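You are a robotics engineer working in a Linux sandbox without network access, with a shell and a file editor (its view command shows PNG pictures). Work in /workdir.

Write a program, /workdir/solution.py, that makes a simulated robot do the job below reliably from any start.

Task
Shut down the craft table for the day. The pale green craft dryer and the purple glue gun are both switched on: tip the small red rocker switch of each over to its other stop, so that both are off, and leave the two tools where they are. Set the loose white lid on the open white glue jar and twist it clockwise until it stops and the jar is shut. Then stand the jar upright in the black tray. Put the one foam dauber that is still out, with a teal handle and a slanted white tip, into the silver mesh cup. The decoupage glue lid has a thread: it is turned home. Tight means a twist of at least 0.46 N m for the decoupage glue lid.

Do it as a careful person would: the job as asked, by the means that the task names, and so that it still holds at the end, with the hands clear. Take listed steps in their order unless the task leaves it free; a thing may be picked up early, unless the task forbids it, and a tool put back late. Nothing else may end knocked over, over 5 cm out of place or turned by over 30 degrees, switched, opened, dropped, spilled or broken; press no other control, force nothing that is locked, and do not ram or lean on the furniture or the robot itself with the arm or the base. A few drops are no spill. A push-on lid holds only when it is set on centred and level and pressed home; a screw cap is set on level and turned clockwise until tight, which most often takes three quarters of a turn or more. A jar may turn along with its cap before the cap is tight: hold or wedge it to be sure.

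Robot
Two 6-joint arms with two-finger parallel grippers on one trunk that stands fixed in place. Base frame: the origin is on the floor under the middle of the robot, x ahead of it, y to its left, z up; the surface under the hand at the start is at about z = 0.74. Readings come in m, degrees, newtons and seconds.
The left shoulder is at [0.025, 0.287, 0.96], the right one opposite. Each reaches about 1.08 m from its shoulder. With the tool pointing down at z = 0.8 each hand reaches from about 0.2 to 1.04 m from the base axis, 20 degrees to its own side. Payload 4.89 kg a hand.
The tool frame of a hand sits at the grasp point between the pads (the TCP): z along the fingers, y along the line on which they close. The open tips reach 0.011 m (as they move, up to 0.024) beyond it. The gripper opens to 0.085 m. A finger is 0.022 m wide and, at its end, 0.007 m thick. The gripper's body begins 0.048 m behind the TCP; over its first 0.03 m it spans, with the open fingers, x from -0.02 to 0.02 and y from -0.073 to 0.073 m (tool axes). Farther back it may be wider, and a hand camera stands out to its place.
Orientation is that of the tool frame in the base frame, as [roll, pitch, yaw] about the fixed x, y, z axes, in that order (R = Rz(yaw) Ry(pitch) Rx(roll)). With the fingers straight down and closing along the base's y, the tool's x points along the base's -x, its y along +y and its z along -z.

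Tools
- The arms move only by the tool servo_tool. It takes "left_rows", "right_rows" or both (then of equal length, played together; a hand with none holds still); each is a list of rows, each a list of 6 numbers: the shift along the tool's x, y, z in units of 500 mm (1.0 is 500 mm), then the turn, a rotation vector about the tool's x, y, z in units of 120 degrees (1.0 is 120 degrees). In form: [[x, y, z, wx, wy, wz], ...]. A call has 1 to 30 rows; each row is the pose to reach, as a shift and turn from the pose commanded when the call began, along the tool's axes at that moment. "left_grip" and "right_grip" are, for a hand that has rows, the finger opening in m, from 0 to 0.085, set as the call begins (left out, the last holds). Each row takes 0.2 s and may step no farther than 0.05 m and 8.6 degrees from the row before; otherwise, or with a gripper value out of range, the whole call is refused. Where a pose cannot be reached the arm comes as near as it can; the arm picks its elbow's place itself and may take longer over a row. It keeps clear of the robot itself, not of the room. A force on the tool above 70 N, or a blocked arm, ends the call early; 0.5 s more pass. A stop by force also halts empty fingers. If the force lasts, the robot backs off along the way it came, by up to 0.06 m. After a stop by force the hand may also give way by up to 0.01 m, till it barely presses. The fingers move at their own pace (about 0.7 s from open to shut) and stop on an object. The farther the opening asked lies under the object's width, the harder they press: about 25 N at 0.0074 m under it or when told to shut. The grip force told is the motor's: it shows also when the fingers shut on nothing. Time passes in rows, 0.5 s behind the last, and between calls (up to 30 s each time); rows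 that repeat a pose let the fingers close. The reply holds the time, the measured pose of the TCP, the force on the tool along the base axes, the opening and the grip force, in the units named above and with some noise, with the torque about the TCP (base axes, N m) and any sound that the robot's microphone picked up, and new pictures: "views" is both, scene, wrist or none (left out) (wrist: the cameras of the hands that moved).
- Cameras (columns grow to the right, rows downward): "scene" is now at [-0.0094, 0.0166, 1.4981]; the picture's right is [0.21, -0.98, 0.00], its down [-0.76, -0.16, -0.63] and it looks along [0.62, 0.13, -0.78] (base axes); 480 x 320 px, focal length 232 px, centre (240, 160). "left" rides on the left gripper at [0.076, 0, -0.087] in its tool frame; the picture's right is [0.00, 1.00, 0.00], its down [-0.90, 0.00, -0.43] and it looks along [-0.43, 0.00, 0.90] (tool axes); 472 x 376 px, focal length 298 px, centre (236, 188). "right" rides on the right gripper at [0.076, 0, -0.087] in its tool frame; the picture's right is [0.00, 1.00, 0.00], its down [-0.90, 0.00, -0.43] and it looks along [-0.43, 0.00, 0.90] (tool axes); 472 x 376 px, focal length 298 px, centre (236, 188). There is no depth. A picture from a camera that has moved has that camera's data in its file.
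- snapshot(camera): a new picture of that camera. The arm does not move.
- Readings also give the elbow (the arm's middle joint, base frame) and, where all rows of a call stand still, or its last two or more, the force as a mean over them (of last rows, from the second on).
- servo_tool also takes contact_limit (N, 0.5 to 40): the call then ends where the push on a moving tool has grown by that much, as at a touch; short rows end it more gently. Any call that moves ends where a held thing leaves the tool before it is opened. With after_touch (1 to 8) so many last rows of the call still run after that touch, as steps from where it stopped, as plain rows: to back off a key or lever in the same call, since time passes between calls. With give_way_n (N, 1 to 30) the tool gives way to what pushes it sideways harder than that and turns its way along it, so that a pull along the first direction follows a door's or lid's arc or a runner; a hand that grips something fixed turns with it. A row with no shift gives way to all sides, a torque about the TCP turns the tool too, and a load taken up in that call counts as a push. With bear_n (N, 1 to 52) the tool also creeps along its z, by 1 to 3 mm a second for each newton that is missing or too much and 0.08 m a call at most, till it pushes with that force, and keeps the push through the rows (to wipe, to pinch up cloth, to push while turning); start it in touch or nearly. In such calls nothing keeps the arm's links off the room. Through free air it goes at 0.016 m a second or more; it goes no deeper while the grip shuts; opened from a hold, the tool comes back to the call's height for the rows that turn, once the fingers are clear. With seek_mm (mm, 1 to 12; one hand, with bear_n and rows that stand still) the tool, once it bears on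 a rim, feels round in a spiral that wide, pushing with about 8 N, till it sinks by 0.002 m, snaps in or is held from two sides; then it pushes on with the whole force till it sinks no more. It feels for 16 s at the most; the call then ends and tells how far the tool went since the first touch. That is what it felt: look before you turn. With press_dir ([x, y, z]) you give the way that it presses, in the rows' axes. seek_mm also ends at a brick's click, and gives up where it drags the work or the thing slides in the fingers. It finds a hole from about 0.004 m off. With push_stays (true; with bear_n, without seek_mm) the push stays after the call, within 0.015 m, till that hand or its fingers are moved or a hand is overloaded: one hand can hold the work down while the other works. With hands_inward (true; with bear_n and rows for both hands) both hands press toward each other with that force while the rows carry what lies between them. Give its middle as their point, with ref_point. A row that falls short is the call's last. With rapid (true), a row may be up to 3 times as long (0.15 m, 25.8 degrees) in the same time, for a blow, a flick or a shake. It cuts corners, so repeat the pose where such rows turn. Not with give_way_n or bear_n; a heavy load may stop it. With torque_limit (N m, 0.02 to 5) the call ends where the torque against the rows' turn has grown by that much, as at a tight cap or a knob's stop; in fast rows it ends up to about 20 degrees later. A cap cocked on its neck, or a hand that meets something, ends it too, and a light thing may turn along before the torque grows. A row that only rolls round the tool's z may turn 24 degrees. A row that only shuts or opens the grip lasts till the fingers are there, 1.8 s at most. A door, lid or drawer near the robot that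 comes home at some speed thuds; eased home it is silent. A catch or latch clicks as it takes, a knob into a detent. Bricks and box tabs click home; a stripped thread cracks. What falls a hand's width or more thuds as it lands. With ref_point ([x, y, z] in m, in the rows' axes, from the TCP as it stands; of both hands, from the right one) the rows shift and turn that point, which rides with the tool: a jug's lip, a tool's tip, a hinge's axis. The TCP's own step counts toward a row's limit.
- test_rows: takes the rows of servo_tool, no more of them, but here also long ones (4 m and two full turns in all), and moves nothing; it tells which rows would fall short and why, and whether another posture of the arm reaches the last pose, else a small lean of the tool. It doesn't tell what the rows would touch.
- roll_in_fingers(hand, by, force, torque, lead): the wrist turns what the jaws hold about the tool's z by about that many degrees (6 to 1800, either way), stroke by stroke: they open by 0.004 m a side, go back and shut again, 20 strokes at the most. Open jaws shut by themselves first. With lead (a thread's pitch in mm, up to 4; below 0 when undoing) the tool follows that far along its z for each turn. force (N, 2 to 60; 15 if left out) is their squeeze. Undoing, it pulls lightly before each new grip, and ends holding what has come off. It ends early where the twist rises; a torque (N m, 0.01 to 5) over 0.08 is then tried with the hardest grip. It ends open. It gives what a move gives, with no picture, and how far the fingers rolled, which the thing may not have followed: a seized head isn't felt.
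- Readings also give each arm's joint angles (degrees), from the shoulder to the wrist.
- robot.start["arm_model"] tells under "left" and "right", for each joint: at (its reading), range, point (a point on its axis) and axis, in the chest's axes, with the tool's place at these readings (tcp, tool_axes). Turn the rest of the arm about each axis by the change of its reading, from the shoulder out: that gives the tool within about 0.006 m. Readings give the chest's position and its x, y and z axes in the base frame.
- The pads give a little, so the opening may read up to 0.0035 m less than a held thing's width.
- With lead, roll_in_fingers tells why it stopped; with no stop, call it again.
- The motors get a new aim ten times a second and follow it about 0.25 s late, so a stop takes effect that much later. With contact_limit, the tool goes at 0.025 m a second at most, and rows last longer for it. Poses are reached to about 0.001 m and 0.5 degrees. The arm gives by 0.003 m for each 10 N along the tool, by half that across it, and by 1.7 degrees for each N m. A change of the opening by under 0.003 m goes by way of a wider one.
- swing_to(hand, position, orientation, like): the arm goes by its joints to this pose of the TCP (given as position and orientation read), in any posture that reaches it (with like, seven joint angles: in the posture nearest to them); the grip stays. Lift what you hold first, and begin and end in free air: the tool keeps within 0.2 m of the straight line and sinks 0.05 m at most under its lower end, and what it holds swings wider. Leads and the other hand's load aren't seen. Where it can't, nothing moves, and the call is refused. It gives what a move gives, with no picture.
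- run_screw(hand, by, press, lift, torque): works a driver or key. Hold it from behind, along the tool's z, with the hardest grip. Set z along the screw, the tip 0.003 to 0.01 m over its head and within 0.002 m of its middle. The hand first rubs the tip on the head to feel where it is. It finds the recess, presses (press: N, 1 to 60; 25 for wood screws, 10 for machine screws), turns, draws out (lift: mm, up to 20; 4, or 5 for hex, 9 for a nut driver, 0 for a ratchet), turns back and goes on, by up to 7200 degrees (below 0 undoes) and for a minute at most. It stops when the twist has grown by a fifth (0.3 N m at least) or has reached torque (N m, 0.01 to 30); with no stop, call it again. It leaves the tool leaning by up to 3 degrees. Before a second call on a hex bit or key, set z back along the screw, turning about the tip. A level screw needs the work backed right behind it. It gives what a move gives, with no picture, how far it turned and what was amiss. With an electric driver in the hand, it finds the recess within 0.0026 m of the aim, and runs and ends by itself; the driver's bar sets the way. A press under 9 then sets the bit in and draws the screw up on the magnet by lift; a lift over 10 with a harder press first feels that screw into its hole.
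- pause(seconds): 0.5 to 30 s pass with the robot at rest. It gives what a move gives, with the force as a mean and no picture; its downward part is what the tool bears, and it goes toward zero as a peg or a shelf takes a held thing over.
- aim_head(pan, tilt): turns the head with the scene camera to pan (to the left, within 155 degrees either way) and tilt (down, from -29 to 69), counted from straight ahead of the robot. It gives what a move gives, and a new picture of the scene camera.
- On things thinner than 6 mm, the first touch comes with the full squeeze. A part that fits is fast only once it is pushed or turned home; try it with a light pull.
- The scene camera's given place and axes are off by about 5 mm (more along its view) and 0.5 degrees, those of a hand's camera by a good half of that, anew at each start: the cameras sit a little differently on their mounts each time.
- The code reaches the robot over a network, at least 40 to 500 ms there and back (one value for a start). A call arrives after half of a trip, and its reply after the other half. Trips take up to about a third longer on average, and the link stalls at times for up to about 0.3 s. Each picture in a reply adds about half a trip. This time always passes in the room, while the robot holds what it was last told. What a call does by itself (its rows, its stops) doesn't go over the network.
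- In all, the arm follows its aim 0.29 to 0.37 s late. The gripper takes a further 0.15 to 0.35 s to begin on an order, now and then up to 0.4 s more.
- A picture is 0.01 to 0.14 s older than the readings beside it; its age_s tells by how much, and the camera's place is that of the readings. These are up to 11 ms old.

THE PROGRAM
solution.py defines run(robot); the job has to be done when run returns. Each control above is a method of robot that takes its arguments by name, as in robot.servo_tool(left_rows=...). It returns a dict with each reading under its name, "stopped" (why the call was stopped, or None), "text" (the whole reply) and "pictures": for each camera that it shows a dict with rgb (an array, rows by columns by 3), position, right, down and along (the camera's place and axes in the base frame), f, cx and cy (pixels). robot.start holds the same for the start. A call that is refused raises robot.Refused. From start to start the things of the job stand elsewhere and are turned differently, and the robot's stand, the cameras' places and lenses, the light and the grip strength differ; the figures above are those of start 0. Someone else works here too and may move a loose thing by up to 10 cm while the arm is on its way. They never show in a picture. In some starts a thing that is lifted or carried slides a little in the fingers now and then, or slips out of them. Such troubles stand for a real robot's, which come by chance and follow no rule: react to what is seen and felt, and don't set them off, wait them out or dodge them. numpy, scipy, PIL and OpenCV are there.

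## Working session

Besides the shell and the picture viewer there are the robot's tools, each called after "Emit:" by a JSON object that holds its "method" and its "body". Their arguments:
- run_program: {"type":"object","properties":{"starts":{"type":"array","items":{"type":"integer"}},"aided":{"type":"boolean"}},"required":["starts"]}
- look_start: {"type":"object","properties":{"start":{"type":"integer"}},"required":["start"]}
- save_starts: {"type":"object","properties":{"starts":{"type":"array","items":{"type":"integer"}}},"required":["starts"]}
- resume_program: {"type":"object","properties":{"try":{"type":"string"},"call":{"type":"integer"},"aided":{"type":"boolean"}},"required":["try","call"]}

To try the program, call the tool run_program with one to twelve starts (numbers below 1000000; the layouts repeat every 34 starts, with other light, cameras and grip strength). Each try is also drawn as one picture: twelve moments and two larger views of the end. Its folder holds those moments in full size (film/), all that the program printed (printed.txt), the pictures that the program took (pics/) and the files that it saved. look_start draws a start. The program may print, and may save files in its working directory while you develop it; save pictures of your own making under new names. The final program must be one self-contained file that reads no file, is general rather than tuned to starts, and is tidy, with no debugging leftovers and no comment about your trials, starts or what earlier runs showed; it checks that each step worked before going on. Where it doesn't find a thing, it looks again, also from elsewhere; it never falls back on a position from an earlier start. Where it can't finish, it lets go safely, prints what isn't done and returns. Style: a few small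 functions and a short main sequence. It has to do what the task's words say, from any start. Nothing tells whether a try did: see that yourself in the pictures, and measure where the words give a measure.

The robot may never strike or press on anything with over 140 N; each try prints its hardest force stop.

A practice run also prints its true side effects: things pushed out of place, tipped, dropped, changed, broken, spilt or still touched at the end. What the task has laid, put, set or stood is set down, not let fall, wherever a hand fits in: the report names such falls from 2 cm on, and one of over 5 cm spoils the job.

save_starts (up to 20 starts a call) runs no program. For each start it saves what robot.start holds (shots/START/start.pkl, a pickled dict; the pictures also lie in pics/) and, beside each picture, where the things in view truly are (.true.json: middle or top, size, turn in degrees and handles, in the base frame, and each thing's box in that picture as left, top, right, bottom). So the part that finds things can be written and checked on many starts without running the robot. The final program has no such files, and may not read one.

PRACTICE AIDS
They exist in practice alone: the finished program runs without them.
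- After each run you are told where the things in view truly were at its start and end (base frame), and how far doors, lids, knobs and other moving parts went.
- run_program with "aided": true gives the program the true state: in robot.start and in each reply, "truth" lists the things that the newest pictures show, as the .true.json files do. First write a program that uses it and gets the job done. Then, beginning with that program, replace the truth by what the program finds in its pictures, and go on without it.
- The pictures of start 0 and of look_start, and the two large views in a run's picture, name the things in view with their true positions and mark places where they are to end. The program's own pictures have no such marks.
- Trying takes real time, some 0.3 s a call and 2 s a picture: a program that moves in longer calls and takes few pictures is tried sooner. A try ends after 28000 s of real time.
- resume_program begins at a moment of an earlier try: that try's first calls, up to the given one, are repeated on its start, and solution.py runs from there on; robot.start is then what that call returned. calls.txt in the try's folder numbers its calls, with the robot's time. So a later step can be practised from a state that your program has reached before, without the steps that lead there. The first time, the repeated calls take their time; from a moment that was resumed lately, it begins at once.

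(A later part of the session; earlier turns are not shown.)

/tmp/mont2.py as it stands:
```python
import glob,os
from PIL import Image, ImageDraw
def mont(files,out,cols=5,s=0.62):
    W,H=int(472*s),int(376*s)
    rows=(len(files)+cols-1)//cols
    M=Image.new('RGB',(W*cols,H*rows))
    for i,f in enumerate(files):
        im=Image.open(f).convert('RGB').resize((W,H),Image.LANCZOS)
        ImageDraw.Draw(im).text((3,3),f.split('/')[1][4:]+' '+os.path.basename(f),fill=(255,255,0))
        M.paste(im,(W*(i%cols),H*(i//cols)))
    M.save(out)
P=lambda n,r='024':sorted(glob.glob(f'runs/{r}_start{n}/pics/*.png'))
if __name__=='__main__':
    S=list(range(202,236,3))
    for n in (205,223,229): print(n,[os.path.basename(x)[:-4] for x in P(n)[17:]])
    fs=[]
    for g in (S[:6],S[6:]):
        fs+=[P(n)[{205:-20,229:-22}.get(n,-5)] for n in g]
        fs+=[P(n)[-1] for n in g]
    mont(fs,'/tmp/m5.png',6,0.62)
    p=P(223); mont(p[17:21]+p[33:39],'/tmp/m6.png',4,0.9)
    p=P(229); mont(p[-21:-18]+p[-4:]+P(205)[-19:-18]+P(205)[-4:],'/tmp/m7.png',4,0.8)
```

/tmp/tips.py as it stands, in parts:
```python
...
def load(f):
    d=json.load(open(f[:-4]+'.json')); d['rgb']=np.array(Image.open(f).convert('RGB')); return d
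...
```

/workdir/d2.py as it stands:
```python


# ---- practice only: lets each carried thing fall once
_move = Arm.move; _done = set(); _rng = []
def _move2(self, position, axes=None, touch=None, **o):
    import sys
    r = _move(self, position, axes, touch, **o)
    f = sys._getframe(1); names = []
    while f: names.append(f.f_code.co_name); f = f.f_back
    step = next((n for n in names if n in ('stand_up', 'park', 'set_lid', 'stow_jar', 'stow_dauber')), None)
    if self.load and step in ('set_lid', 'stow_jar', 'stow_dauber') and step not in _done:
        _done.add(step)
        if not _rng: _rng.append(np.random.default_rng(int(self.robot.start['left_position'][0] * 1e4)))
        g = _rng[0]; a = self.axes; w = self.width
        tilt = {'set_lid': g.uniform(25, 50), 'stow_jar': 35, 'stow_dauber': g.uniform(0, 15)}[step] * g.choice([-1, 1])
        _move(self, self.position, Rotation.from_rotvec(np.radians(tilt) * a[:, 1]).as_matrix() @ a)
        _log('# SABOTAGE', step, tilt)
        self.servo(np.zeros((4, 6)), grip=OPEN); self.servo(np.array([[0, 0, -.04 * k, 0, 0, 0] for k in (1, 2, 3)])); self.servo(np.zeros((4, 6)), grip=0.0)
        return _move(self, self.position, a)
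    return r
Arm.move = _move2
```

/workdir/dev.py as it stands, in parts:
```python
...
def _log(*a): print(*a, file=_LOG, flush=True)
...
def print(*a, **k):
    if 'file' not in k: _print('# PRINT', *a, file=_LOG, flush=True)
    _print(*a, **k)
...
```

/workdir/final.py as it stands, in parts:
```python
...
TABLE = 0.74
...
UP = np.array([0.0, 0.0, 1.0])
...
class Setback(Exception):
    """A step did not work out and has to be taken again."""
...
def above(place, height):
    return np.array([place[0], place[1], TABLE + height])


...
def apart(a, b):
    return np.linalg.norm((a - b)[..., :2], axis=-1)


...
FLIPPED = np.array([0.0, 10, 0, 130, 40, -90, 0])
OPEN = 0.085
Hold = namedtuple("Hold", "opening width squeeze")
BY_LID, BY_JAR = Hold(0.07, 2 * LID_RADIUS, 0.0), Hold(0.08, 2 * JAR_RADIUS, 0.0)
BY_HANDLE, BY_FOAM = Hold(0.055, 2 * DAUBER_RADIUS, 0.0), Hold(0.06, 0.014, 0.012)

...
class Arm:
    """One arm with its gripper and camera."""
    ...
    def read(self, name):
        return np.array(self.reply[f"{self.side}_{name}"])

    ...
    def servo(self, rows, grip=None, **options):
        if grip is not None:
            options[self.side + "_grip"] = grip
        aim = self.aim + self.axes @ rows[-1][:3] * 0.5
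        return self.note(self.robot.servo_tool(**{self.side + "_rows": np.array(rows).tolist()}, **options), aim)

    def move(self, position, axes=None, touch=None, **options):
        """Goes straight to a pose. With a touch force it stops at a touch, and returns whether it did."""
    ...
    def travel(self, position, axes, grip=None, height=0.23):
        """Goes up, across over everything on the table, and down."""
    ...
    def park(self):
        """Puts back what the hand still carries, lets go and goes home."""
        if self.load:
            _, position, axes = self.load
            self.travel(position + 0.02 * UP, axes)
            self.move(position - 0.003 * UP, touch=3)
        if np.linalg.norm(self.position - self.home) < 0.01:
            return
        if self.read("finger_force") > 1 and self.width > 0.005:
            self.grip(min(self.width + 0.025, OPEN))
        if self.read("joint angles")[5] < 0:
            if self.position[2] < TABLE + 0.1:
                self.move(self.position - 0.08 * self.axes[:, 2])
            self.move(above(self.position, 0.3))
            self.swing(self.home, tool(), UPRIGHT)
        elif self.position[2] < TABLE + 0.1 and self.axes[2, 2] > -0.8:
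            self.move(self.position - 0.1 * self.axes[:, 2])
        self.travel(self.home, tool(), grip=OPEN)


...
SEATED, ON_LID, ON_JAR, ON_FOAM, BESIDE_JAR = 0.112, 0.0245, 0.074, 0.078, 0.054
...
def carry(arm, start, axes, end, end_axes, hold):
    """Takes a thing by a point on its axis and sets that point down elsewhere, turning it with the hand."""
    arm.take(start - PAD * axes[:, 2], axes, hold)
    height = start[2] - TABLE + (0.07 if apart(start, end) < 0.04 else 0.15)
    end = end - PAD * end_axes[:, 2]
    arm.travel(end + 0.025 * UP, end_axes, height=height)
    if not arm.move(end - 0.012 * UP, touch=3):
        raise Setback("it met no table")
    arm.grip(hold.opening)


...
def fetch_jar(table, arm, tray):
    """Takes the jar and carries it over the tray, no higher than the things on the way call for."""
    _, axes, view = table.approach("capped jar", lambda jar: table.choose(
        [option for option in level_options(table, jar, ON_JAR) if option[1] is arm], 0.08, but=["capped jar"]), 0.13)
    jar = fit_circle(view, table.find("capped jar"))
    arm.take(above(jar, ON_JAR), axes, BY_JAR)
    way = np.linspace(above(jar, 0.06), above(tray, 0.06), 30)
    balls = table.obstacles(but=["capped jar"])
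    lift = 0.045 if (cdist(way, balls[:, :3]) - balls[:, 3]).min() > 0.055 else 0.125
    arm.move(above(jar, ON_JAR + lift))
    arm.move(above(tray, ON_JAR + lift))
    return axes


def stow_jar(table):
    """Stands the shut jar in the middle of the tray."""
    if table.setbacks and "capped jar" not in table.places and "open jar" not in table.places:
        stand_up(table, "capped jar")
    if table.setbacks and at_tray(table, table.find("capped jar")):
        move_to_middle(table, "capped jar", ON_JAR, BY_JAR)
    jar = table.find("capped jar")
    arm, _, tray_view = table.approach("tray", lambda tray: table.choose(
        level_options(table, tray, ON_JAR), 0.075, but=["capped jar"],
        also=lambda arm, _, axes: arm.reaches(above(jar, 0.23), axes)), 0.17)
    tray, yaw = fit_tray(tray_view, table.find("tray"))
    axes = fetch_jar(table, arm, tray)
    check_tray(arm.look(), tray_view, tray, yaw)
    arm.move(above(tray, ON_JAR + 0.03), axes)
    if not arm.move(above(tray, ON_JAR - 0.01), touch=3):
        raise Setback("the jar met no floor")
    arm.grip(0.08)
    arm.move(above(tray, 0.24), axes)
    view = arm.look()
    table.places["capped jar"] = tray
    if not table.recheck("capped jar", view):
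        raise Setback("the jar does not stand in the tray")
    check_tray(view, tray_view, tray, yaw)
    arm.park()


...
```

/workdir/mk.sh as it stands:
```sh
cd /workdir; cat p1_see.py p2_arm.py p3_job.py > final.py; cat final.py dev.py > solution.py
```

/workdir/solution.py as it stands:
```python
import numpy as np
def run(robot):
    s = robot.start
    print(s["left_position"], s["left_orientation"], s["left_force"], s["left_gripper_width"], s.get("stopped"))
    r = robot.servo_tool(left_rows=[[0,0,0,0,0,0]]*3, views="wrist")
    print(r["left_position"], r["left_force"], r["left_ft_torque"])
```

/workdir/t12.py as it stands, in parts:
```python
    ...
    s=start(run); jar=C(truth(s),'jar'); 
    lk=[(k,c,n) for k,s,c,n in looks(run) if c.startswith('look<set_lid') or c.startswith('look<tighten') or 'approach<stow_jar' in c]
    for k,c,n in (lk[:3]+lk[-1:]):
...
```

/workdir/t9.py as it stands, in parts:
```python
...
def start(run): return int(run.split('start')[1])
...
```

```bash
cd /workdir; python3 - <<'E'
def sub(f,old,new):
    s=open(f).read(); assert s.count(old)==1,(f,old,s.count(old)); open(f,'w').write(s.replace(old,new))
sub('p2_arm.py','OPEN = 0.085\n','OPEN = 0.085\n# How far a thing can slide down in the fingers and still be held; it is set down by touch from that high.\nSLIDE = 0.05\n')
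sub('p2_arm.py','self.travel(position + 0.02 * UP, axes)','self.travel(position + SLIDE * UP, axes)')
sub('p3_job.py','arm.travel(end + 0.025 * UP, end_axes, height=height)','arm.travel(end + SLIDE * UP, end_axes, height=height)')
sub('p3_job.py','''    """Takes the jar and carries it over the tray, no higher than the things on the way call for."""
''','''    """Takes the jar and carries it over the tray, no higher than the things on the way call for.

    It goes in short legs. A grip that has narrowed means that the jar has slid down to its lid and has to go higher."""
''')
sub('p3_job.py','''    way = np.linspace(above(jar, 0.06), above(tray, 0.06), 30)
''','''    way = np.linspace(above(jar, 0.06), above(tray, 0.06), 2 + int(apart(jar, tray) / 0.03))
''')
sub('p3_job.py','''    lift = 0.045 if (cdist(way, balls[:, :3]) - balls[:, 3]).min() > 0.055 else 0.125
    arm.move(above(jar, ON_JAR + lift))
    arm.move(above(tray, ON_JAR + lift))
''','''    height = planned = ON_JAR + (0.045 if (cdist(way, balls[:, :3]) - balls[:, 3]).min() > 0.055 else 0.135)
    for place in way:
        arm.move(above(place, height), axes)
        if height == planned and arm.width < arm.load[0] - 0.002:
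            height += SLIDE
            arm.move(above(place, height), axes)
''')
sub('p3_job.py','''    arm.move(above(tray, ON_JAR + 0.03), axes)
    if not arm.move(above(tray, ON_JAR - 0.01), touch=3):
''','''    if not arm.move(above(tray, ON_JAR - 0.01), axes, touch=3):
''')
E
cat > d6.py <<'E'


# ---- practice only: lets the jar slide down to its lid on the way; in some starts it is then put back
_move = Arm.move; _leg = [0]; _plan = []
def _move2(self, position, axes=None, touch=None, **o):
    import sys
    r = _move(self, position, axes, touch, **o)
    if self.load and sys._getframe(1).f_code.co_name == 'fetch_jar':
        if not _plan:
            g = np.random.default_rng(int(self.robot.start['left_position'][0] * 1e4)); _plan.extend([g.integers(1, 4), g.random() < .5])
        _leg[0] += 1
        if _leg[0] == _plan[0] and self.position[2] < TABLE + .13:
            _log('# SABOTAGE', _plan)
            p = self.aim.copy(); _move(self, p - .03 * UP, axes); _move(self, p - .047 * UP, axes, 3)
            self.servo(np.zeros((4, 6)), grip=0.064)
            self.servo(np.array([[0, 0, -.04 * k, 0, 0, 0] for k in (1, 2, 2)])); self.servo(np.zeros((4, 6)), grip=0.0)
            _move(self, p, axes)
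    return r
Arm.move = _move2
_ct = check_tray
def check_tray(*a):
    if _plan and _plan[1]:
        _plan[1] = False; raise Setback('forced put-back')
    return _ct(*a)
E
sh mk.sh; cat d6.py >> solution.py; python3 -c "import ast;ast.parse(open('solution.py').read())"; diff final_run026.py final.py; awk 'length>120' final.py
```

```text
333a334,335
> # How far a thing can slide down in the fingers and still be held; it is set down by touch from that high.
> SLIDE = 0.05
489c491
<             self.travel(position + 0.02 * UP, axes)
---
>             self.travel(position + SLIDE * UP, axes)
740c742
<     arm.travel(end + 0.025 * UP, end_axes, height=height)
---
>     arm.travel(end + SLIDE * UP, end_axes, height=height)
889c891,893
<     """Takes the jar and carries it over the tray, no higher than the things on the way call for."""
---
>     """Takes the jar and carries it over the tray, no higher than the things on the way call for.
> 
>     It goes in short legs. A grip that has narrowed means that the jar has slid down to its lid and has to go higher."""
894c898
<     way = np.linspace(above(jar, 0.06), above(tray, 0.06), 30)
---
>     way = np.linspace(above(jar, 0.06), above(tray, 0.06), 2 + int(apart(jar, tray) / 0.03))
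896,898c900,905
<     lift = 0.045 if (cdist(way, balls[:, :3]) - balls[:, 3]).min() > 0.055 else 0.125
<     arm.move(above(jar, ON_JAR + lift))
<     arm.move(above(tray, ON_JAR + lift))
---
>     height = planned = ON_JAR + (0.045 if (cdist(way, balls[:, :3]) - balls[:, 3]).min() > 0.055 else 0.135)
>     for place in way:
>         arm.move(above(place, height), axes)
>         if height == planned and arm.width < arm.load[0] - 0.002:
>             height += SLIDE
>             arm.move(above(place, height), axes)
915,916c922
<     arm.move(above(tray, ON_JAR + 0.03), axes)
<     if not arm.move(above(tray, ON_JAR - 0.01), touch=3):
---
>     if not arm.move(above(tray, ON_JAR - 0.01), axes, touch=3):
```

Emit:
{"method": "run_program", "body": {"starts": [311,345,90,317]}}

```text
start 311: the program ran to its end; ended at 480 s after 190 calls; force stops 0; side effects: none; picture: runs/033_start311/film.png
truly, at the start (base frame, m): craft dryer switch middle [0.896, -0.276, 0.801], turned to 10.0 degrees (shut -10.0, open 10.0); glue gun switch middle [0.969, -0.055, 0.753], turned to 10.0 degrees (shut -10.0, open 10.0); decoupage glue jar middle [0.554, -0.231, 0.788], turned -63.0 degrees; black drip tray top [0.361, -0.079, 0.743], turned 7.0 degrees; chisel foam dauber middle [0.502, -0.37, 0.76], turned 168.0 degrees; mesh pen cup middle [0.818, 0.189, 0.792], turned -90.0 degrees; chisel foam dauber head middle [0.505, -0.371, 0.803]; white o letter middle [0.714, -0.351, 0.743], turned -94.0 degrees; house-shaped wooden box middle [0.643, 0.161, 0.758], turned -130.0 degrees; red house plaque middle [0.639, 0.157, 0.749], turned -130.0 degrees; black candle holder middle [0.737, 0.17, 0.799], turned -90.0 degrees; white h letter middle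 [0.71, -0.291, 0.743], turned -87.0 degrees; masking tape roll middle [0.42, 0.1, 0.746], turned -90.0 degrees; decoupage glue lid middle [0.61, -0.07, 0.747], turned -90.0 degrees; round foam dauber head middle [0.802, 0.178, 0.804]; green o letter middle [0.71, -0.223, 0.743], turned -84.0 degrees
truly, at the end (base frame, m): glue gun switch middle [0.969, -0.055, 0.753], turned to -10.0 degrees (shut -10.0, open 10.0); decoupage glue jar middle [0.359, -0.085, 0.792], turned -63.0 degrees; black drip tray top [0.361, -0.079, 0.743], turned 7.0 degrees; chisel foam dauber middle [0.841, 0.183, 0.764], turned -139.0 degrees; mesh pen cup middle [0.82, 0.186, 0.792], turned -93.0 degrees; decoupage glue lid middle [0.359, -0.085, 0.836], turned -94.0 degrees
truly, parts that move: craft dryer switch turns from -10 (shut) to 10 (open) degrees: 10 at the start, -10 to 10 on the way, -10 at the end; glue gun switch turns from -10 (shut) to 10 (open) degrees: 10 at the start, -10 to 10 on the way, -10 at the end; glue gun trigger turns from 0 (shut) to 16 (open) degrees: -0 at the start, -0 to -0 on the way, -0 at the end; glue stick in the gun slides from 0 (shut) to 48 (open) mm: 0 at the start, 0 to 0 on the way, 0 at the end
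All done.

start 345: the program ran to its end; ended at 417 s after 179 calls; force stops 0; side effects: none; picture: runs/033_start345/film.png
truly, at the start (base frame, m): craft dryer switch middle [0.896, -0.276, 0.801], turned to 10.0 degrees (shut -10.0, open 10.0); glue gun switch middle [0.969, -0.055, 0.753], turned to 10.0 degrees (shut -10.0, open 10.0); decoupage glue jar middle [0.554, -0.231, 0.788], turned -63.0 degrees; black drip tray top [0.361, -0.079, 0.743], turned 7.0 degrees; chisel foam dauber middle [0.502, -0.37, 0.76], turned 168.0 degrees; mesh pen cup middle [0.818, 0.189, 0.792], turned -90.0 degrees; chisel foam dauber head middle [0.505, -0.371, 0.803]; house-shaped wooden box middle [0.643, 0.161, 0.758], turned -130.0 degrees; red house plaque middle [0.639, 0.157, 0.749], turned -130.0 degrees; black candle holder middle [0.737, 0.17, 0.799], turned -90.0 degrees; masking tape roll middle [0.42, 0.1, 0.746], turned -90.0 degrees; white o letter middle [0.714, -0.351, 0.743], turned -94.0 degrees; round foam dauber head middle [0.802, 0.178, 0.804]; white h letter middle [0.71, -0.291, 0.743], turned -87.0 degrees; decoupage glue lid middle [0.61, -0.07, 0.747], turned -90.0 degrees; short foam dauber head middle [0.817, 0.208, 0.793]
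truly, at the end (base frame, m): glue gun switch middle [0.969, -0.055, 0.753], turned to -10.0 degrees (shut -10.0, open 10.0); decoupage glue jar middle [0.361, -0.079, 0.792], turned -63.0 degrees; black drip tray top [0.361, -0.079, 0.743], turned 7.0 degrees; chisel foam dauber middle [0.841, 0.183, 0.764], turned -139.0 degrees; mesh pen cup middle [0.82, 0.186, 0.792], turned -94.0 degrees; decoupage glue lid middle [0.361, -0.079, 0.836], turned -82.0 degrees
truly, parts that move: craft dryer switch turns from -10 (shut) to 10 (open) degrees: 10 at the start, -10 to 10 on the way, -10 at the end; glue gun switch turns from -10 (shut) to 10 (open) degrees: 10 at the start, -10 to 10 on the way, -10 at the end; glue stick in the gun slides from 0 (shut) to 48 (open) mm: 0 at the start, 0 to 0 on the way, 0 at the end; glue gun trigger turns from 0 (shut) to 16 (open) degrees: -0 at the start, -0 to -0 on the way, -0 at the end
All done.

start 90: the program ran to its end; ended at 474 s after 197 calls; force stops 0; side effects: none; picture: runs/033_start90/film.png
truly, at the start (base frame, m): craft dryer switch middle [0.896, -0.226, 0.801], turned to 10.0 degrees (shut -10.0, open 10.0); glue gun switch middle [0.969, -0.005, 0.753], turned to 10.0 degrees (shut -10.0, open 10.0); decoupage glue jar middle [0.497, -0.13, 0.788], turned 66.0 degrees; black drip tray top [0.294, 0.176, 0.743], turned 176.0 degrees; chisel foam dauber middle [0.571, -0.078, 0.76], turned -2.0 degrees; mesh pen cup middle [1.032, 0.225, 0.792], turned 89.0 degrees; house-shaped wooden box middle [0.643, 0.211, 0.758], turned -130.0 degrees; red house plaque middle [0.639, 0.207, 0.749], turned -130.0 degrees; chisel foam dauber head middle [0.567, -0.078, 0.803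]; masking tape roll middle [0.42, 0.15, 0.746], turned -90.0 degrees; black candle holder middle [0.738, 0.22, 0.799], turned -90.0 degrees; decoupage glue lid middle [0.61, -0.02, 0.747], turned -90.0 degrees; red h letter middle [0.71, 0.015, 0.743], turned -86.0 degrees; black drip tray middle [0.294, 0.177, 0.748], turned 176.0 degrees; red o letter middle [0.714, -0.045, 0.743], turned -95.0 degrees; white h letter middle [0.71, -0.241, 0.743], turned -87.0 degrees
truly, at the end (base frame, m): decoupage glue jar middle [0.292, 0.177, 0.792], turned 67.0 degrees; chisel foam dauber middle [1.017, 0.23, 0.764], turned -17.0 degrees; mesh pen cup middle [1.033, 0.225, 0.792], turned 90.0 degrees; decoupage glue lid middle [0.292, 0.177, 0.836], turned -82.0 degrees; black drip tray middle [0.294, 0.177, 0.748], turned 176.0 degrees; masking tape roll middle [0.42, 0.15, 0.746], turned -90.0 degrees
truly, parts that move: craft dryer switch turns from -10 (shut) to 10 (open) degrees: 10 at the start, -10 to 10 on the way, -10 at the end; glue gun switch turns from -10 (shut) to 10 (open) degrees: 10 at the start, -10 to 10 on the way, -10 at the end; glue stick in the gun slides from 0 (shut) to 48 (open) mm: 0 at the start, 0 to 0 on the way, 0 at the end; glue gun trigger turns from 0 (shut) to 16 (open) degrees: -0 at the start, -0 to -0 on the way, -0 at the end
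All done.

start 317: the program ran to its end; ended at 403 s after 189 calls; force stops 0; side effects: none; picture: runs/033_start317/film.png
truly, at the start (base frame, m): craft dryer switch middle [0.896, -0.176, 0.801], turned to 10.0 degrees (shut -10.0, open 10.0); glue gun switch middle [0.969, 0.045, 0.753], turned to 10.0 degrees (shut -10.0, open 10.0); decoupage glue jar middle [0.489, -0.054, 0.788], turned 105.0 degrees; black drip tray top [0.341, -0.073, 0.743], turned -62.0 degrees; chisel foam dauber middle [0.585, -0.162, 0.76], turned 81.0 degrees; mesh pen cup middle [0.818, 0.289, 0.792], turned -90.0 degrees; chisel foam dauber head middle [0.584, -0.166, 0.803]; house-shaped wooden box middle [0.643, 0.261, 0.758], turned -130.0 degrees; masking tape roll middle [0.42, 0.2, 0.746], turned -90.0 degrees; red house plaque middle [0.639, 0.257, 0.749], turned -130.0 degrees; black candle holder middle [0.738, 0.27, 0.799], turned -90.0 degrees; decoupage glue lid middle [0.61, 0.03, 0.747], turned -90.0 degrees; round foam dauber head middle [0.802, 0.278, 0.804]; red h letter middle [0.71, 0.065, 0.743], turned -86.0 degrees
truly, at the end (base frame, m): glue gun switch middle [0.969, 0.045, 0.753], turned to -10.0 degrees (shut -10.0, open 10.0); decoupage glue jar middle [0.337, -0.072, 0.792], turned 94.0 degrees; chisel foam dauber middle [0.834, 0.269, 0.764], turned 49.0 degrees; mesh pen cup middle [0.821, 0.286, 0.792], turned -91.0 degrees; masking tape roll middle [0.42, 0.2, 0.746], turned -90.0 degrees; decoupage glue lid middle [0.337, -0.072, 0.836], turned -93.0 degrees
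truly, parts that move: craft dryer switch turns from -10 (shut) to 10 (open) degrees: 10 at the start, -10 to 10 on the way, -10 at the end; glue gun switch turns from -10 (shut) to 10 (open) degrees: 10 at the start, -10 to 10 on the way, -10 at the end; glue stick in the gun slides from 0 (shut) to 48 (open) mm: 0 at the start, 0 to 0 on the way, 0 at the end; glue gun trigger turns from 0 (shut) to 16 (open) degrees: -0 at the start, -0 to -0 on the way, -0 at the end
All done.
```

```bash
cd /workdir; cp final.py solution.py; for n in 311 345 90 317; do echo "== $n"; grep -E "SABOTAGE|fetch_jar|stow_jar" runs/033_start$n/log.txt | grep -v -E "approach|settle|park" | sed 's/  */ /g; s/F \[[^]]*\]//; s/Tz [-0-9.]* //; s/stopped in row.*/TOUCH/; s/<stow_jar//; s/\b0\././g' | awk '/SABOTAGE/{s=1} s||/TOUCH/' | cut -c1-70 | head -18; done
```

```text
== 311
# SABOTAGE [np.int64(3), False]
148 r move<fetch_jar [ .5086 -.1977 .8296]  w .0559 42.0 
149 r move<fetch_jar [ .5088 -.1973 .8147]  w .0559 42.8 TOUCH
150 r fetch_jar [ .5088 -.1974 .8145]  w .0648 .0 
151 r fetch_jar [ .5086 -.1979 .8549]  w .0648 .0 
152 r fetch_jar [ .5086 -.1978 .8555]  w .0497 42.0 
153 r move<fetch_jar [ .5088 -.1969 .859 ]  w .0497 41.7 
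154 r move<fetch_jar [ .5087 -.1968 .9093]  w .0497 41.4 
155 r move<fetch_jar [ .4873 -.1819 .9091]  w .0497 40.7 
156 r move<fetch_jar [ .4655 -.1665 .9084]  w .0497 41.1 
157 r move<fetch_jar [ .4445 -.1496 .9083]  w .0497 41.2 
158 r move<fetch_jar [ .4231 -.132 .9085]  w .0497 41.2 
159 r move<fetch_jar [ .4014 -.1167 .9078]  w .0497 41.7 
160 r move<fetch_jar [ .3807 -.1004 .9087]  w .0497 40.8 
161 r move<fetch_jar [ .3578 -.0852 .9085]  w .0497 41.1 
162 r look [ .3579 -.0853 .9086]  w .0497 40.8 
163 r move [ .3577 -.0852 .8595]  w .0497 40.9 TOUCH
164 r grip [ .3577 -.0852 .8597]  w .0803 .1 
== 345
# SABOTAGE [np.int64(2), False]
137 r move<fetch_jar [ .5304 -.2139 .8288]  w .0561 42.2 
138 r move<fetch_jar [ .5302 -.214 .8143]  w .0561 42.2 TOUCH
139 r fetch_jar [ .5302 -.214 .814 ]  w .0644 .1 
140 r fetch_jar [ .5296 -.2136 .854 ]  w .0644 .0 
141 r fetch_jar [ .5296 -.2137 .8541]  w .0504 42.3 
142 r move<fetch_jar [ .5307 -.2139 .8585]  w .0504 41.6 
143 r move<fetch_jar [ .5306 -.2139 .9094]  w .0504 42.0 
144 r move<fetch_jar [ .5085 -.1976 .9093]  w .0504 42.0 
145 r move<fetch_jar [ .4874 -.1808 .9094]  w .0504 42.1 
146 r move<fetch_jar [ .4653 -.1648 .9092]  w .0504 41.8 
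147 r move<fetch_jar [ .4446 -.1475 .9097]  w .0504 41.9 
148 r move<fetch_jar [ .4225 -.1304 .9097]  w .0504 42.5 
149 r move<fetch_jar [ .401 -.1135 .9093]  w .0504 41.7 
150 r move<fetch_jar [ .3802 -.0965 .9091]  w .0504 42.3 
151 r move<fetch_jar [ .3587 -.0798 .9084]  w .0504 42.0 
152 r look [ .3586 -.0799 .9083]  w .0504 42.0 
153 r move [ .3592 -.079 .8585]  w .0504 41.9 TOUCH
== 90
# SABOTAGE [np.int64(1), False]
147 l move<fetch_jar [ .4967 -.1327 .8289]  w .0561 29.5 
148 l move<fetch_jar [ .4963 -.1316 .8146]  w .0561 29.2 TOUCH
149 l fetch_jar [ .4963 -.1316 .8144]  w .0644 .1 
150 l fetch_jar [ .4962 -.1307 .8548]  w .0644 .0 
151 l fetch_jar [ .4961 -.1305 .8557]  w .0491 29.4 
152 l move<fetch_jar [ .497 -.1311 .8577]  w .0491 29.2 
153 l move<fetch_jar [ .4973 -.1314 .9082]  w .0491 29.9 
154 l move<fetch_jar [ .4794 -.1081 .909 ]  w .0491 29.7 
155 l move<fetch_jar [ .4648 -.085 .9083]  w .0491 29.0 
156 l move<fetch_jar [ .4501 -.0613 .9079]  w .0491 29.2 
157 l move<fetch_jar [ .4329 -.0387 .9094]  w .0491 28.9 
158 l move<fetch_jar [ .4171 -.0158 .9085]  w .0491 29.1 
159 l move<fetch_jar [.4013 .0105 .9106]  w .0491 29.2 
160 l move<fetch_jar [.385 .0338 .9095]  w .0491 29.0 
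161 l move<fetch_jar [.3693 .057 .9095]  w .0491 29.3 
162 l move<fetch_jar [.3533 .0796 .9084]  w .0491 29.0 
163 l move<fetch_jar [.3381 .1044 .9096]  w .0491 29.6 
== 317
# SABOTAGE [np.int64(1), False]
149 r move<fetch_jar [ .4886 -.0525 .8289]  w .0555 32.7 
150 r move<fetch_jar [ .4887 -.0526 .8146]  w .0555 32.8 TOUCH
151 r fetch_jar [ .4887 -.0525 .8144]  w .0643 .1 
152 r fetch_jar [ .4888 -.0525 .854 ]  w .0643 .1 
153 r fetch_jar [ .4889 -.0525 .8542]  w .0508 33.1 
154 r move<fetch_jar [ .4884 -.0514 .8588]  w .0508 32.5 
155 r move<fetch_jar [ .4894 -.0536 .9091]  w .0508 32.7 
156 r move<fetch_jar [ .4643 -.0572 .9093]  w .0508 32.2 
157 r move<fetch_jar [ .4392 -.0604 .9092]  w .0508 33.1 
158 r move<fetch_jar [ .4156 -.0634 .9094]  w .0508 32.9 
159 r move<fetch_jar [ .389 -.0664 .9086]  w .0508 32.7 
160 r move<fetch_jar [ .3621 -.0709 .9096]  w .0508 32.0 
161 r move<fetch_jar [ .3379 -.0733 .9101]  w .0508 32.7 
162 r look [ .3379 -.0733 .9101]  w .0508 32.9 
163 r move [ .3359 -.0719 .8582]  w .0508 33.0 TOUCH
164 r grip [ .3359 -.0719 .8583]  w .0806 .1 
165 r move [ .3374 -.0729 .9808]  w .0806 .1 
```

```bash
cd /workdir; sed -i 's/g.random() < .5\])/True])/' d6.py; sh mk.sh
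{ echo; echo "_m0, _c0 = Arm.move, check_tray"; echo "_run0 = run"; echo "_H = {}"; python3 - <<'E'
print("_H['d6'] = " + repr(open('/workdir/d6.py').read()))
print("_H['d2'] = " + repr(open('/workdir/d2.py').read()))
print('''def run(robot):
    k = 'd6' if int(robot.start['left_position'][0] * 1e4) % 2 else 'd2'
    print('hook', k); exec(_H[k], globals()); _run0(robot)''')
E
} >> solution.py; python3 -c "import ast;ast.parse(open('solution.py').read())"; echo ok
```

```text
ok
```

Emit:
{"method": "run_program", "body": {"starts": [311,317,320,306]}}

```text
start 311: the program ran to its end; ended at 1141 s after 420 calls; force stops 0; side effects: none; picture: runs/034_start311/film.png
truly, at the start (base frame, m): craft dryer switch middle [0.896, -0.276, 0.801], turned to 10.0 degrees (shut -10.0, open 10.0); glue gun switch middle [0.969, -0.055, 0.753], turned to 10.0 degrees (shut -10.0, open 10.0); decoupage glue jar middle [0.554, -0.231, 0.788], turned -63.0 degrees; black drip tray top [0.361, -0.079, 0.743], turned 7.0 degrees; chisel foam dauber middle [0.502, -0.37, 0.76], turned 168.0 degrees; mesh pen cup middle [0.818, 0.189, 0.792], turned -90.0 degrees; chisel foam dauber head middle [0.505, -0.371, 0.803]; white o letter middle [0.714, -0.351, 0.743], turned -94.0 degrees; house-shaped wooden box middle [0.643, 0.161, 0.758], turned -130.0 degrees; red house plaque middle [0.639, 0.157, 0.749], turned -130.0 degrees; black candle holder middle [0.737, 0.17, 0.799], turned -90.0 degrees; white h letter middle [0.71, -0.291, 0.743], turned -87.0 degrees; masking tape roll middle [0.42, 0.1, 0.746], turned -90.0 degrees; decoupage glue lid middle [0.61, -0.07, 0.747], turned -90.0 degrees; round foam dauber head middle [0.802, 0.178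, 0.804]; green o letter middle [0.71, -0.223, 0.743], turned -84.0 degrees
truly, at the end (base frame, m): glue gun switch middle [0.969, -0.055, 0.753], turned to -10.0 degrees (shut -10.0, open 10.0); decoupage glue jar middle [0.361, -0.08, 0.792], turned -56.0 degrees; black drip tray top [0.361, -0.079, 0.743], turned 7.0 degrees; chisel foam dauber middle [0.634, -0.344, 0.757], turned -91.0 degrees; mesh pen cup middle [0.818, 0.189, 0.792], turned -90.0 degrees; decoupage glue lid middle [0.361, -0.08, 0.836], turned -88.0 degrees
truly, parts that move: craft dryer switch turns from -10 (shut) to 10 (open) degrees: 10 at the start, -10 to 10 on the way, -10 at the end; glue gun switch turns from -10 (shut) to 10 (open) degrees: 10 at the start, -10 to 10 on the way, -10 at the end; glue gun trigger turns from 0 (shut) to 16 (open) degrees: -0 at the start, -0 to -0 on the way, -0 at the end; glue stick in the gun slides from 0 (shut) to 48 (open) mm: 0 at the start, 0 to 0 on the way, 0 at the end
hook d2
Setback: it slipped out of the fingers
Setback: it slipped out of the fingers
Setback: it slipped out of the fingers
Setback: no hand can get there
Setback: no hand can get there
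Setback: no hand can get there
Setback: no hand can get there
Setback: no hand can get there
Not done: put the dauber into the cup

start 317: the program ran to its end; ended at 518 s after 239 calls; force stops 0; side effects: none; picture: runs/034_start317/film.png
truly, at the start (base frame, m): craft dryer switch middle [0.896, -0.176, 0.801], turned to 10.0 degrees (shut -10.0, open 10.0); glue gun switch middle [0.969, 0.045, 0.753], turned to 10.0 degrees (shut -10.0, open 10.0); decoupage glue jar middle [0.489, -0.054, 0.788], turned 105.0 degrees; black drip tray top [0.341, -0.073, 0.743], turned -62.0 degrees; chisel foam dauber middle [0.585, -0.162, 0.76], turned 81.0 degrees; mesh pen cup middle [0.818, 0.289, 0.792], turned -90.0 degrees; chisel foam dauber head middle [0.584, -0.166, 0.803]; house-shaped wooden box middle [0.643, 0.261, 0.758], turned -130.0 degrees; masking tape roll middle [0.42, 0.2, 0.746], turned -90.0 degrees; red house plaque middle [0.639, 0.257, 0.749], turned -130.0 degrees; black candle holder middle [0.738, 0.27, 0.799], turned -90.0 degrees; decoupage glue lid middle [0.61, 0.03, 0.747], turned -90.0 degrees; round foam dauber head middle [0.802, 0.278, 0.804]; red h letter middle [0.71, 0.065, 0.743], turned -86.0 degrees
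truly, at the end (base frame, m): glue gun switch middle [0.969, 0.045, 0.753], turned to -10.0 degrees (shut -10.0, open 10.0); decoupage glue jar middle [0.338, -0.069, 0.792], turned 104.0 degrees; chisel foam dauber middle [0.837, 0.276, 0.765], turned 47.0 degrees; mesh pen cup middle [0.821, 0.289, 0.792], turned -88.0 degrees; masking tape roll middle [0.42, 0.2, 0.746], turned -90.0 degrees; decoupage glue lid middle [0.338, -0.069, 0.836], turned -81.0 degrees
truly, parts that move: craft dryer switch turns from -10 (shut) to 10 (open) degrees: 10 at the start, -10 to 10 on the way, -10 at the end; glue gun switch turns from -10 (shut) to 10 (open) degrees: 10 at the start, -10 to 10 on the way, -10 at the end; glue stick in the gun slides from 0 (shut) to 48 (open) mm: 0 at the start, 0 to 0 on the way, 0 at the end; glue gun trigger turns from 0 (shut) to 16 (open) degrees: -0 at the start, -0 to -0 on the way, -0 at the end
hook d6
Setback: forced put-back
All done.

start 320: the program ran to its end; ended at 1598 s after 621 calls; force stops 0; side effects: none; picture: runs/034_start320/film.png
truly, at the start (base frame, m): craft dryer switch middle [0.896, -0.276, 0.801], turned to 10.0 degrees (shut -10.0, open 10.0); glue gun switch middle [0.969, -0.055, 0.753], turned to 10.0 degrees (shut -10.0, open 10.0); decoupage glue jar middle [0.535, -0.09, 0.788], turned 25.0 degrees; black drip tray top [0.326, -0.17, 0.743], turned 146.0 degrees; chisel foam dauber middle [0.497, -0.378, 0.76], turned -60.0 degrees; mesh pen cup middle [0.818, 0.189, 0.792], turned -90.0 degrees; chisel foam dauber head middle [0.495, -0.375, 0.803]; house-shaped wooden box middle [0.643, 0.161, 0.758], turned -130.0 degrees; red house plaque middle [0.639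, 0.157, 0.749], turned -130.0 degrees; black candle holder middle [0.738, 0.17, 0.799], turned -90.0 degrees; masking tape roll middle [0.42, 0.1, 0.746], turned -90.0 degrees; decoupage glue lid middle [0.61, -0.07, 0.747], turned -90.0 degrees; round foam dauber head middle [0.802, 0.178, 0.804]; white o letter middle [0.714, -0.351, 0.743], turned -94.0 degrees; white h letter middle [0.71, -0.291, 0.743], turned -87.0 degrees; red h letter middle [0.71, -0.035, 0.743], turned -86.0 degrees
truly, at the end (base frame, m): decoupage glue jar middle [0.326, -0.166, 0.792], turned -109.0 degrees; black drip tray top [0.326, -0.17, 0.743], turned 146.0 degrees; chisel foam dauber middle [0.838, 0.177, 0.764], turned -98.0 degrees; mesh pen cup middle [0.822, 0.186, 0.792], turned -91.0 degrees; decoupage glue lid middle [0.326, -0.166, 0.836], turned -75.0 degrees; black drip tray middle [0.327, -0.169, 0.748], turned 146.0 degrees
truly, parts that move: craft dryer switch turns from -10 (shut) to 10 (open) degrees: 10 at the start, -10 to 10 on the way, -10 at the end; glue gun switch turns from -10 (shut) to 10 (open) degrees: 10 at the start, -10 to 10 on the way, -10 at the end; glue gun trigger turns from 0 (shut) to 16 (open) degrees: -0 at the start, -0 to -0 on the way, -0 at the end; glue stick in the gun slides from 0 (shut) to 48 (open) mm: 0 at the start, 0 to 0 on the way, 0 at the end
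hook d2
Setback: it slipped out of the fingers
Setback: the fingers did not get hold of it
Setback: it slipped out of the fingers
Setback: the left arm fell short
Setback: the left arm fell short
Setback: it slipped out of the fingers
All done.

start 306: the program ran to its end; ended at 1093 s after 435 calls; force stops 0; side effects: none; picture: runs/034_start306/film.png
truly, at the start (base frame, m): craft dryer switch middle [0.946, -0.226, 0.801], turned to 10.0 degrees (shut -10.0, open 10.0); glue gun switch middle [1.019, -0.005, 0.753], turned to 10.0 degrees (shut -10.0, open 10.0); decoupage glue jar middle [0.677, -0.19, 0.788], turned -31.0 degrees; black drip tray top [0.344, -0.127, 0.743], turned -135.0 degrees; chisel foam dauber middle [0.599, -0.122, 0.76], turned -133.0 degrees; mesh pen cup middle [0.868, 0.239, 0.792], turned -90.0 degrees; house-shaped wooden box middle [0.693, 0.211, 0.758], turned -130.0 degrees; red house plaque middle [0.689, 0.207, 0.749], turned -130.0 degrees; masking tape roll middle [0.47, 0.15, 0.746], turned -90.0 degrees; black candle holder middle [0.787, 0.22, 0.799], turned -90.0 degrees; chisel foam dauber head middle [0.602, -0.12, 0.803]; round foam dauber head middle [0.852, 0.228, 0.804]; decoupage glue lid middle [0.66, -0.02, 0.747], turned -90.0 degrees; short foam dauber head middle [0.867, 0.258, 0.793]; red h letter middle [0.76, 0.015, 0.743], turned -86.0 degrees; white o letter middle [0.764, -0.301, 0.743], turned -94.0 degrees
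truly, at the end (base frame, m): decoupage glue jar middle [0.346, -0.126, 0.792], turned -26.0 degrees; black drip tray top [0.344, -0.127, 0.743], turned -135.0 degrees; chisel foam dauber middle [0.886, 0.221, 0.764], turned 29.0 degrees; mesh pen cup middle [0.872, 0.236, 0.792], turned -90.0 degrees; decoupage glue lid middle [0.346, -0.126, 0.836], turned -29.0 degrees
truly, parts that move: craft dryer switch turns from -10 (shut) to 10 (open) degrees: 10 at the start, -10 to 10 on the way, -10 at the end; glue gun switch turns from -10 (shut) to 10 (open) degrees: 10 at the start, -10 to 10 on the way, -10 at the end; glue stick in the gun slides from 0 (shut) to 48 (open) mm: 0 at the start, 0 to 0 on the way, 0 at the end; glue gun trigger turns from 0 (shut) to 16 (open) degrees: -0 at the start, -0 to -0 on the way, -0 at the end
hook d2
Setback: it slipped out of the fingers
Setback: it slipped out of the fingers
Setback: it slipped out of the fingers
All done.
```

```bash
cd /workdir; cp final.py solution.py; grep -n -E "SABOTAGE|PRINT|# spot lying dauber|# spot dauber|# choose" runs/034_start311/log.txt | sed 's/  */ /g' | cut -c1-130 | tail -24; echo; grep -B4 "fell short" runs/034_start320/log.txt | sed 's/  */ /g; s/F \[[^]]*\]//' | cut -c1-130; python3 - <<'E'
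import sys,os; sys.path.insert(0,'/tmp')
from mont2 import *
p=P(311,'034'); mont(p[-6:-2],'/tmp/m13.png',4,0.75)
E
```

```text
290:# spot lying dauber None score 0.68
291:# choose right [ 0.363 -0.0823 0.814 ] yaw/lean/roll 0 0 0 cpu 0.0
297:# choose right [ 0.6011 -0.2303 0.814 ] yaw/lean/roll -15 0 0 cpu 0.0
327:# choose left [0.837 0.1777 0.8368] yaw/lean/roll 0 10 23 cpu 2.0
328:# choose left [ 0.5008 -0.3703 0.8328] yaw/lean/roll -75 10 23 cpu 0.0
332:# spot dauber [ 0.5025 -0.3683 0.766 ] score 0.76
340:# SABOTAGE stow_dauber -9.316717449181118
345:# PRINT Setback: it slipped out of the fingers
386:# spot dauber [ 0.6459 -0.3467 0.766 ] score 0.79
389:# spot lying dauber [ 0.6408 -0.3475 0.7555] -175 score 0.8
390:# PRINT Setback: no hand can get there
430:# spot dauber [ 0.6473 -0.3448 0.766 ] score 0.81
433:# spot lying dauber [ 0.6383 -0.3399 0.7555] -184 score 0.84
434:# PRINT Setback: no hand can get there
473:# spot dauber [ 0.6464 -0.3486 0.766 ] score 0.84
476:# spot lying dauber [ 0.6411 -0.3476 0.7555] -174 score 0.85
477:# PRINT Setback: no hand can get there
517:# spot dauber [ 0.6461 -0.3463 0.766 ] score 0.8
520:# spot lying dauber [ 0.6382 -0.341 0.7555] -181 score 0.81
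521:# PRINT Setback: no hand can get there
561:# spot dauber [ 0.6472 -0.3462 0.766 ] score 0.89
564:# spot lying dauber [ 0.6412 -0.3465 0.7555] -174 score 0.88
565:# PRINT Setback: no hand can get there
566:# PRINT Not done: put the dauber into the cup

421 l move<travel<approach<fetch_dauber<stow_dauber [ 0.4473 -0.3355 0.9627]  Tz 0.0 w 0.0853 0.1 
422 l move<travel<approach<fetch_dauber<stow_dauber [ 0.4473 -0.3355 0.9629]  Tz -0.01 w 0.0853 0.0 
423 l move<travel<approach<fetch_dauber<stow_dauber [ 0.4473 -0.3355 0.9629]  Tz 0.01 w 0.0853 0.2 
424 l move<travel<approach<fetch_dauber<stow_dauber [ 0.4473 -0.3355 0.9629]  Tz 0.01 w 0.0853 0.1 
# PRINT Setback: the left arm fell short
--
460 l move<travel<approach<fetch_dauber<stow_dauber [ 0.4488 -0.3294 0.9678]  Tz 0.03 w 0.0853 0.1 
461 l move<travel<approach<fetch_dauber<stow_dauber [ 0.4487 -0.3295 0.9688]  Tz 0.0 w 0.0853 0.1 
462 l move<travel<approach<fetch_dauber<stow_dauber [ 0.4488 -0.3295 0.9688]  Tz 0.0 w 0.0853 0.1 
463 l move<travel<approach<fetch_dauber<stow_dauber [ 0.4487 -0.3295 0.9688]  Tz -0.01 w 0.0853 0.0 
# PRINT Setback: the left arm fell short
```

View /tmp/m13.png

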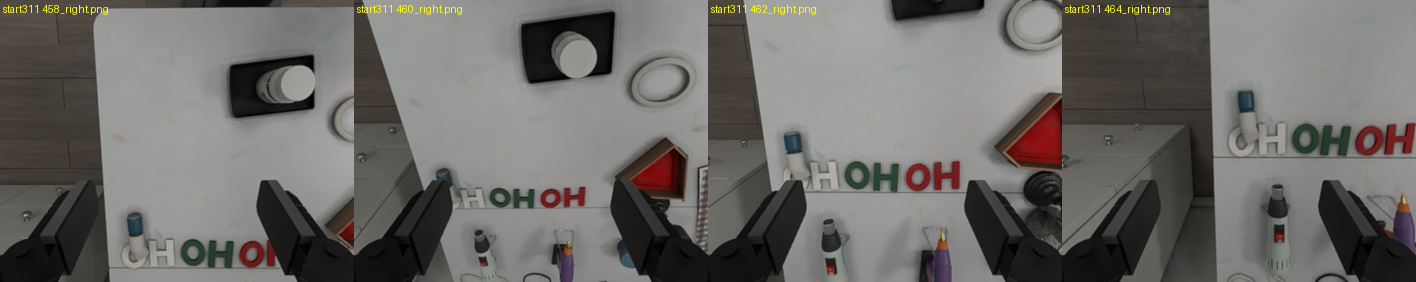

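```bash
cd /workdir; grep -n -E "# choose|PRINT|fetch_dauber" runs/034_start320/log.txt | tail -32 | sed 's/  */ /g; s/F \[[^]]*\]//; s/Tz.* w / w /; s/<stow_dauber//; s/\b0\././g' | cut -c1-120; for r in 033_start311 033_start345; do grep -E "# choose|fetch_dauber" runs/$r/log.txt | tail -11 | head -6 | sed 's/  */ /g; s/F \[[^]]*\]//; s/Tz.* w / w /; s/<stow_dauber//; s/\b0\././g' | cut -c1-120; done; grep -n -E "SABOTAGE|PRINT" runs/034_start311/log.txt | head -6; sed -n 340,346p runs/034_start311/log.txt | cut -c1-60
```

```text
546:423 l move<travel<approach<fetch_dauber [ .4473 -.3355 .9629]   w .0853 .2 
547:424 l move<travel<approach<fetch_dauber [ .4473 -.3355 .9629]   w .0853 .1 
548:# PRINT Setback: the left arm fell short
597:# choose left [.8326 .1774 .8368] yaw/lean/roll 0 10 20 cpu 1.6
598:# choose left [ .4946 -.3782 .8328] yaw/lean/roll 0 10 20 cpu .0
599:460 l move<travel<approach<fetch_dauber [ .4488 -.3294 .9678]   w .0853 .1 
600:461 l move<travel<approach<fetch_dauber [ .4487 -.3295 .9688]   w .0853 .1 
601:462 l move<travel<approach<fetch_dauber [ .4488 -.3295 .9688]   w .0853 .1 
602:463 l move<travel<approach<fetch_dauber [ .4487 -.3295 .9688]   w .0853 .0 
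603:# PRINT Setback: the left arm fell short
652:# choose left [.8345 .1745 .8368] yaw/lean/roll 0 10 30 cpu .8
653:# choose left [ .4957 -.3799 .8328] yaw/lean/roll -75 10 30 cpu .0
654:499 l move<travel<approach<fetch_dauber [ .508 -.315 .9677]   w .0853 .0 
655:500 l move<travel<approach<fetch_dauber [ .509 -.3096 .8896]   w .0853 .1 
656:501 l look<approach<fetch_dauber [ .5091 -.3097 .8895]   w .0853 .1 
658:502 l move<fetch_dauber [ .4936 -.3711 .8822]   w .0853 .2 
659:503 l move<settle<take<fetch_dauber [ .4969 -.3773 .833 ]   w .0602 .0 
660:504 l move<settle<take<fetch_dauber [ .496 -.377 .833]   w .0602 .1 
661:505 l move<settle<take<fetch_dauber [ .4956 -.3777 .8329]   w .0602 .1 
662:506 l grip<take<fetch_dauber [ .4956 -.3777 .833 ]   w .0131 5.5 
670:# PRINT Setback: it slipped out of the fingers
717:# choose right [ .351 -.3106 .768 ] yaw/lean/roll -88 0 0 cpu .0
722:# choose right [ .552 -.05 .764] yaw/lean/roll -150 55 180 cpu .0
789:# choose left [.8388 .1756 .837 ] yaw/lean/roll -32 0 0 cpu .1
790:# choose left [ .5553 -.0503 .833 ] yaw/lean/roll 13 0 0 cpu .0
791:603 l move<travel<approach<fetch_dauber [ .4967 -.0635 .9693]   w .0853 .0 
792:604 l move<travel<approach<fetch_dauber [ .497 -.0633 .8977]   w .0853 .1 
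793:605 l look<approach<fetch_dauber [ .4971 -.0633 .8978]   w .0853 .1 
795:606 l move<fetch_dauber [ .5549 -.048 .8828]   w .0853 .1 
796:607 l move<settle<take<fetch_dauber [ .5544 -.0499 .8326]   w .0599 .1 
797:608 l grip<take<fetch_dauber [ .5545 -.0499 .8329]   w .0126 5.6 
813:# PRINT All done.
# choose right [ .3544 -.0815 .814 ] yaw/lean/roll -90 0 0 cpu .0
# choose right [ .5538 -.2296 .814 ] yaw/lean/roll 0 0 0 cpu .0
# choose left [.8361 .1762 .8368] yaw/lean/roll 0 10 26 cpu 1.2
# choose left [ .5012 -.3705 .8328] yaw/lean/roll -60 10 26 cpu .0
171 l move<travel<approach<fetch_dauber [ .4929 -.299 .9718]   w .0852 .1 
172 l move<travel<approach<fetch_dauber [ .4928 -.3023 .8882]   w .0852 .1 
# choose left [ .5538 -.2301 .794 ] yaw/lean/roll -50 78 180 cpu .0
# choose right [ .3553 -.0805 .814 ] yaw/lean/roll 15 0 0 cpu .0
# choose right [ .5519 -.2313 .814 ] yaw/lean/roll 0 0 0 cpu .0
# choose left [.8372 .1776 .8368] yaw/lean/roll 0 10 23 cpu 1.3
# choose left [ .5009 -.3718 .8328] yaw/lean/roll -60 10 23 cpu .0
161 l move<travel<approach<fetch_dauber [ .4884 -.3028 .9692]   w .0852 .1 
1:# PRINT hook d2
91:# SABOTAGE set_lid -29.4338836499566
96:# PRINT Setback: it slipped out of the fingers
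241:# SABOTAGE stow_jar -35
246:# PRINT Setback: it slipped out of the fingers
340:# SABOTAGE stow_dauber -9.316717449181118
# SABOTAGE stow_dauber -9.316717449181118
262 l travel<stow_dauber [ 0.5014 -0.3685  0.9701] F [ 0.3  
263 l travel<stow_dauber [ 0.4999 -0.3494  1.0282] F [-0.5 -
264 l travel<stow_dauber [ 0.4998 -0.3494  1.028 ] F [-0.3  
265 l move<travel<stow_dauber [ 0.4999 -0.3499  1.028 ] F [ 
# PRINT Setback: it slipped out of the fingers
266 l move<travel<park<clear_hands<survey [ 0.5014 -0.3501  
```

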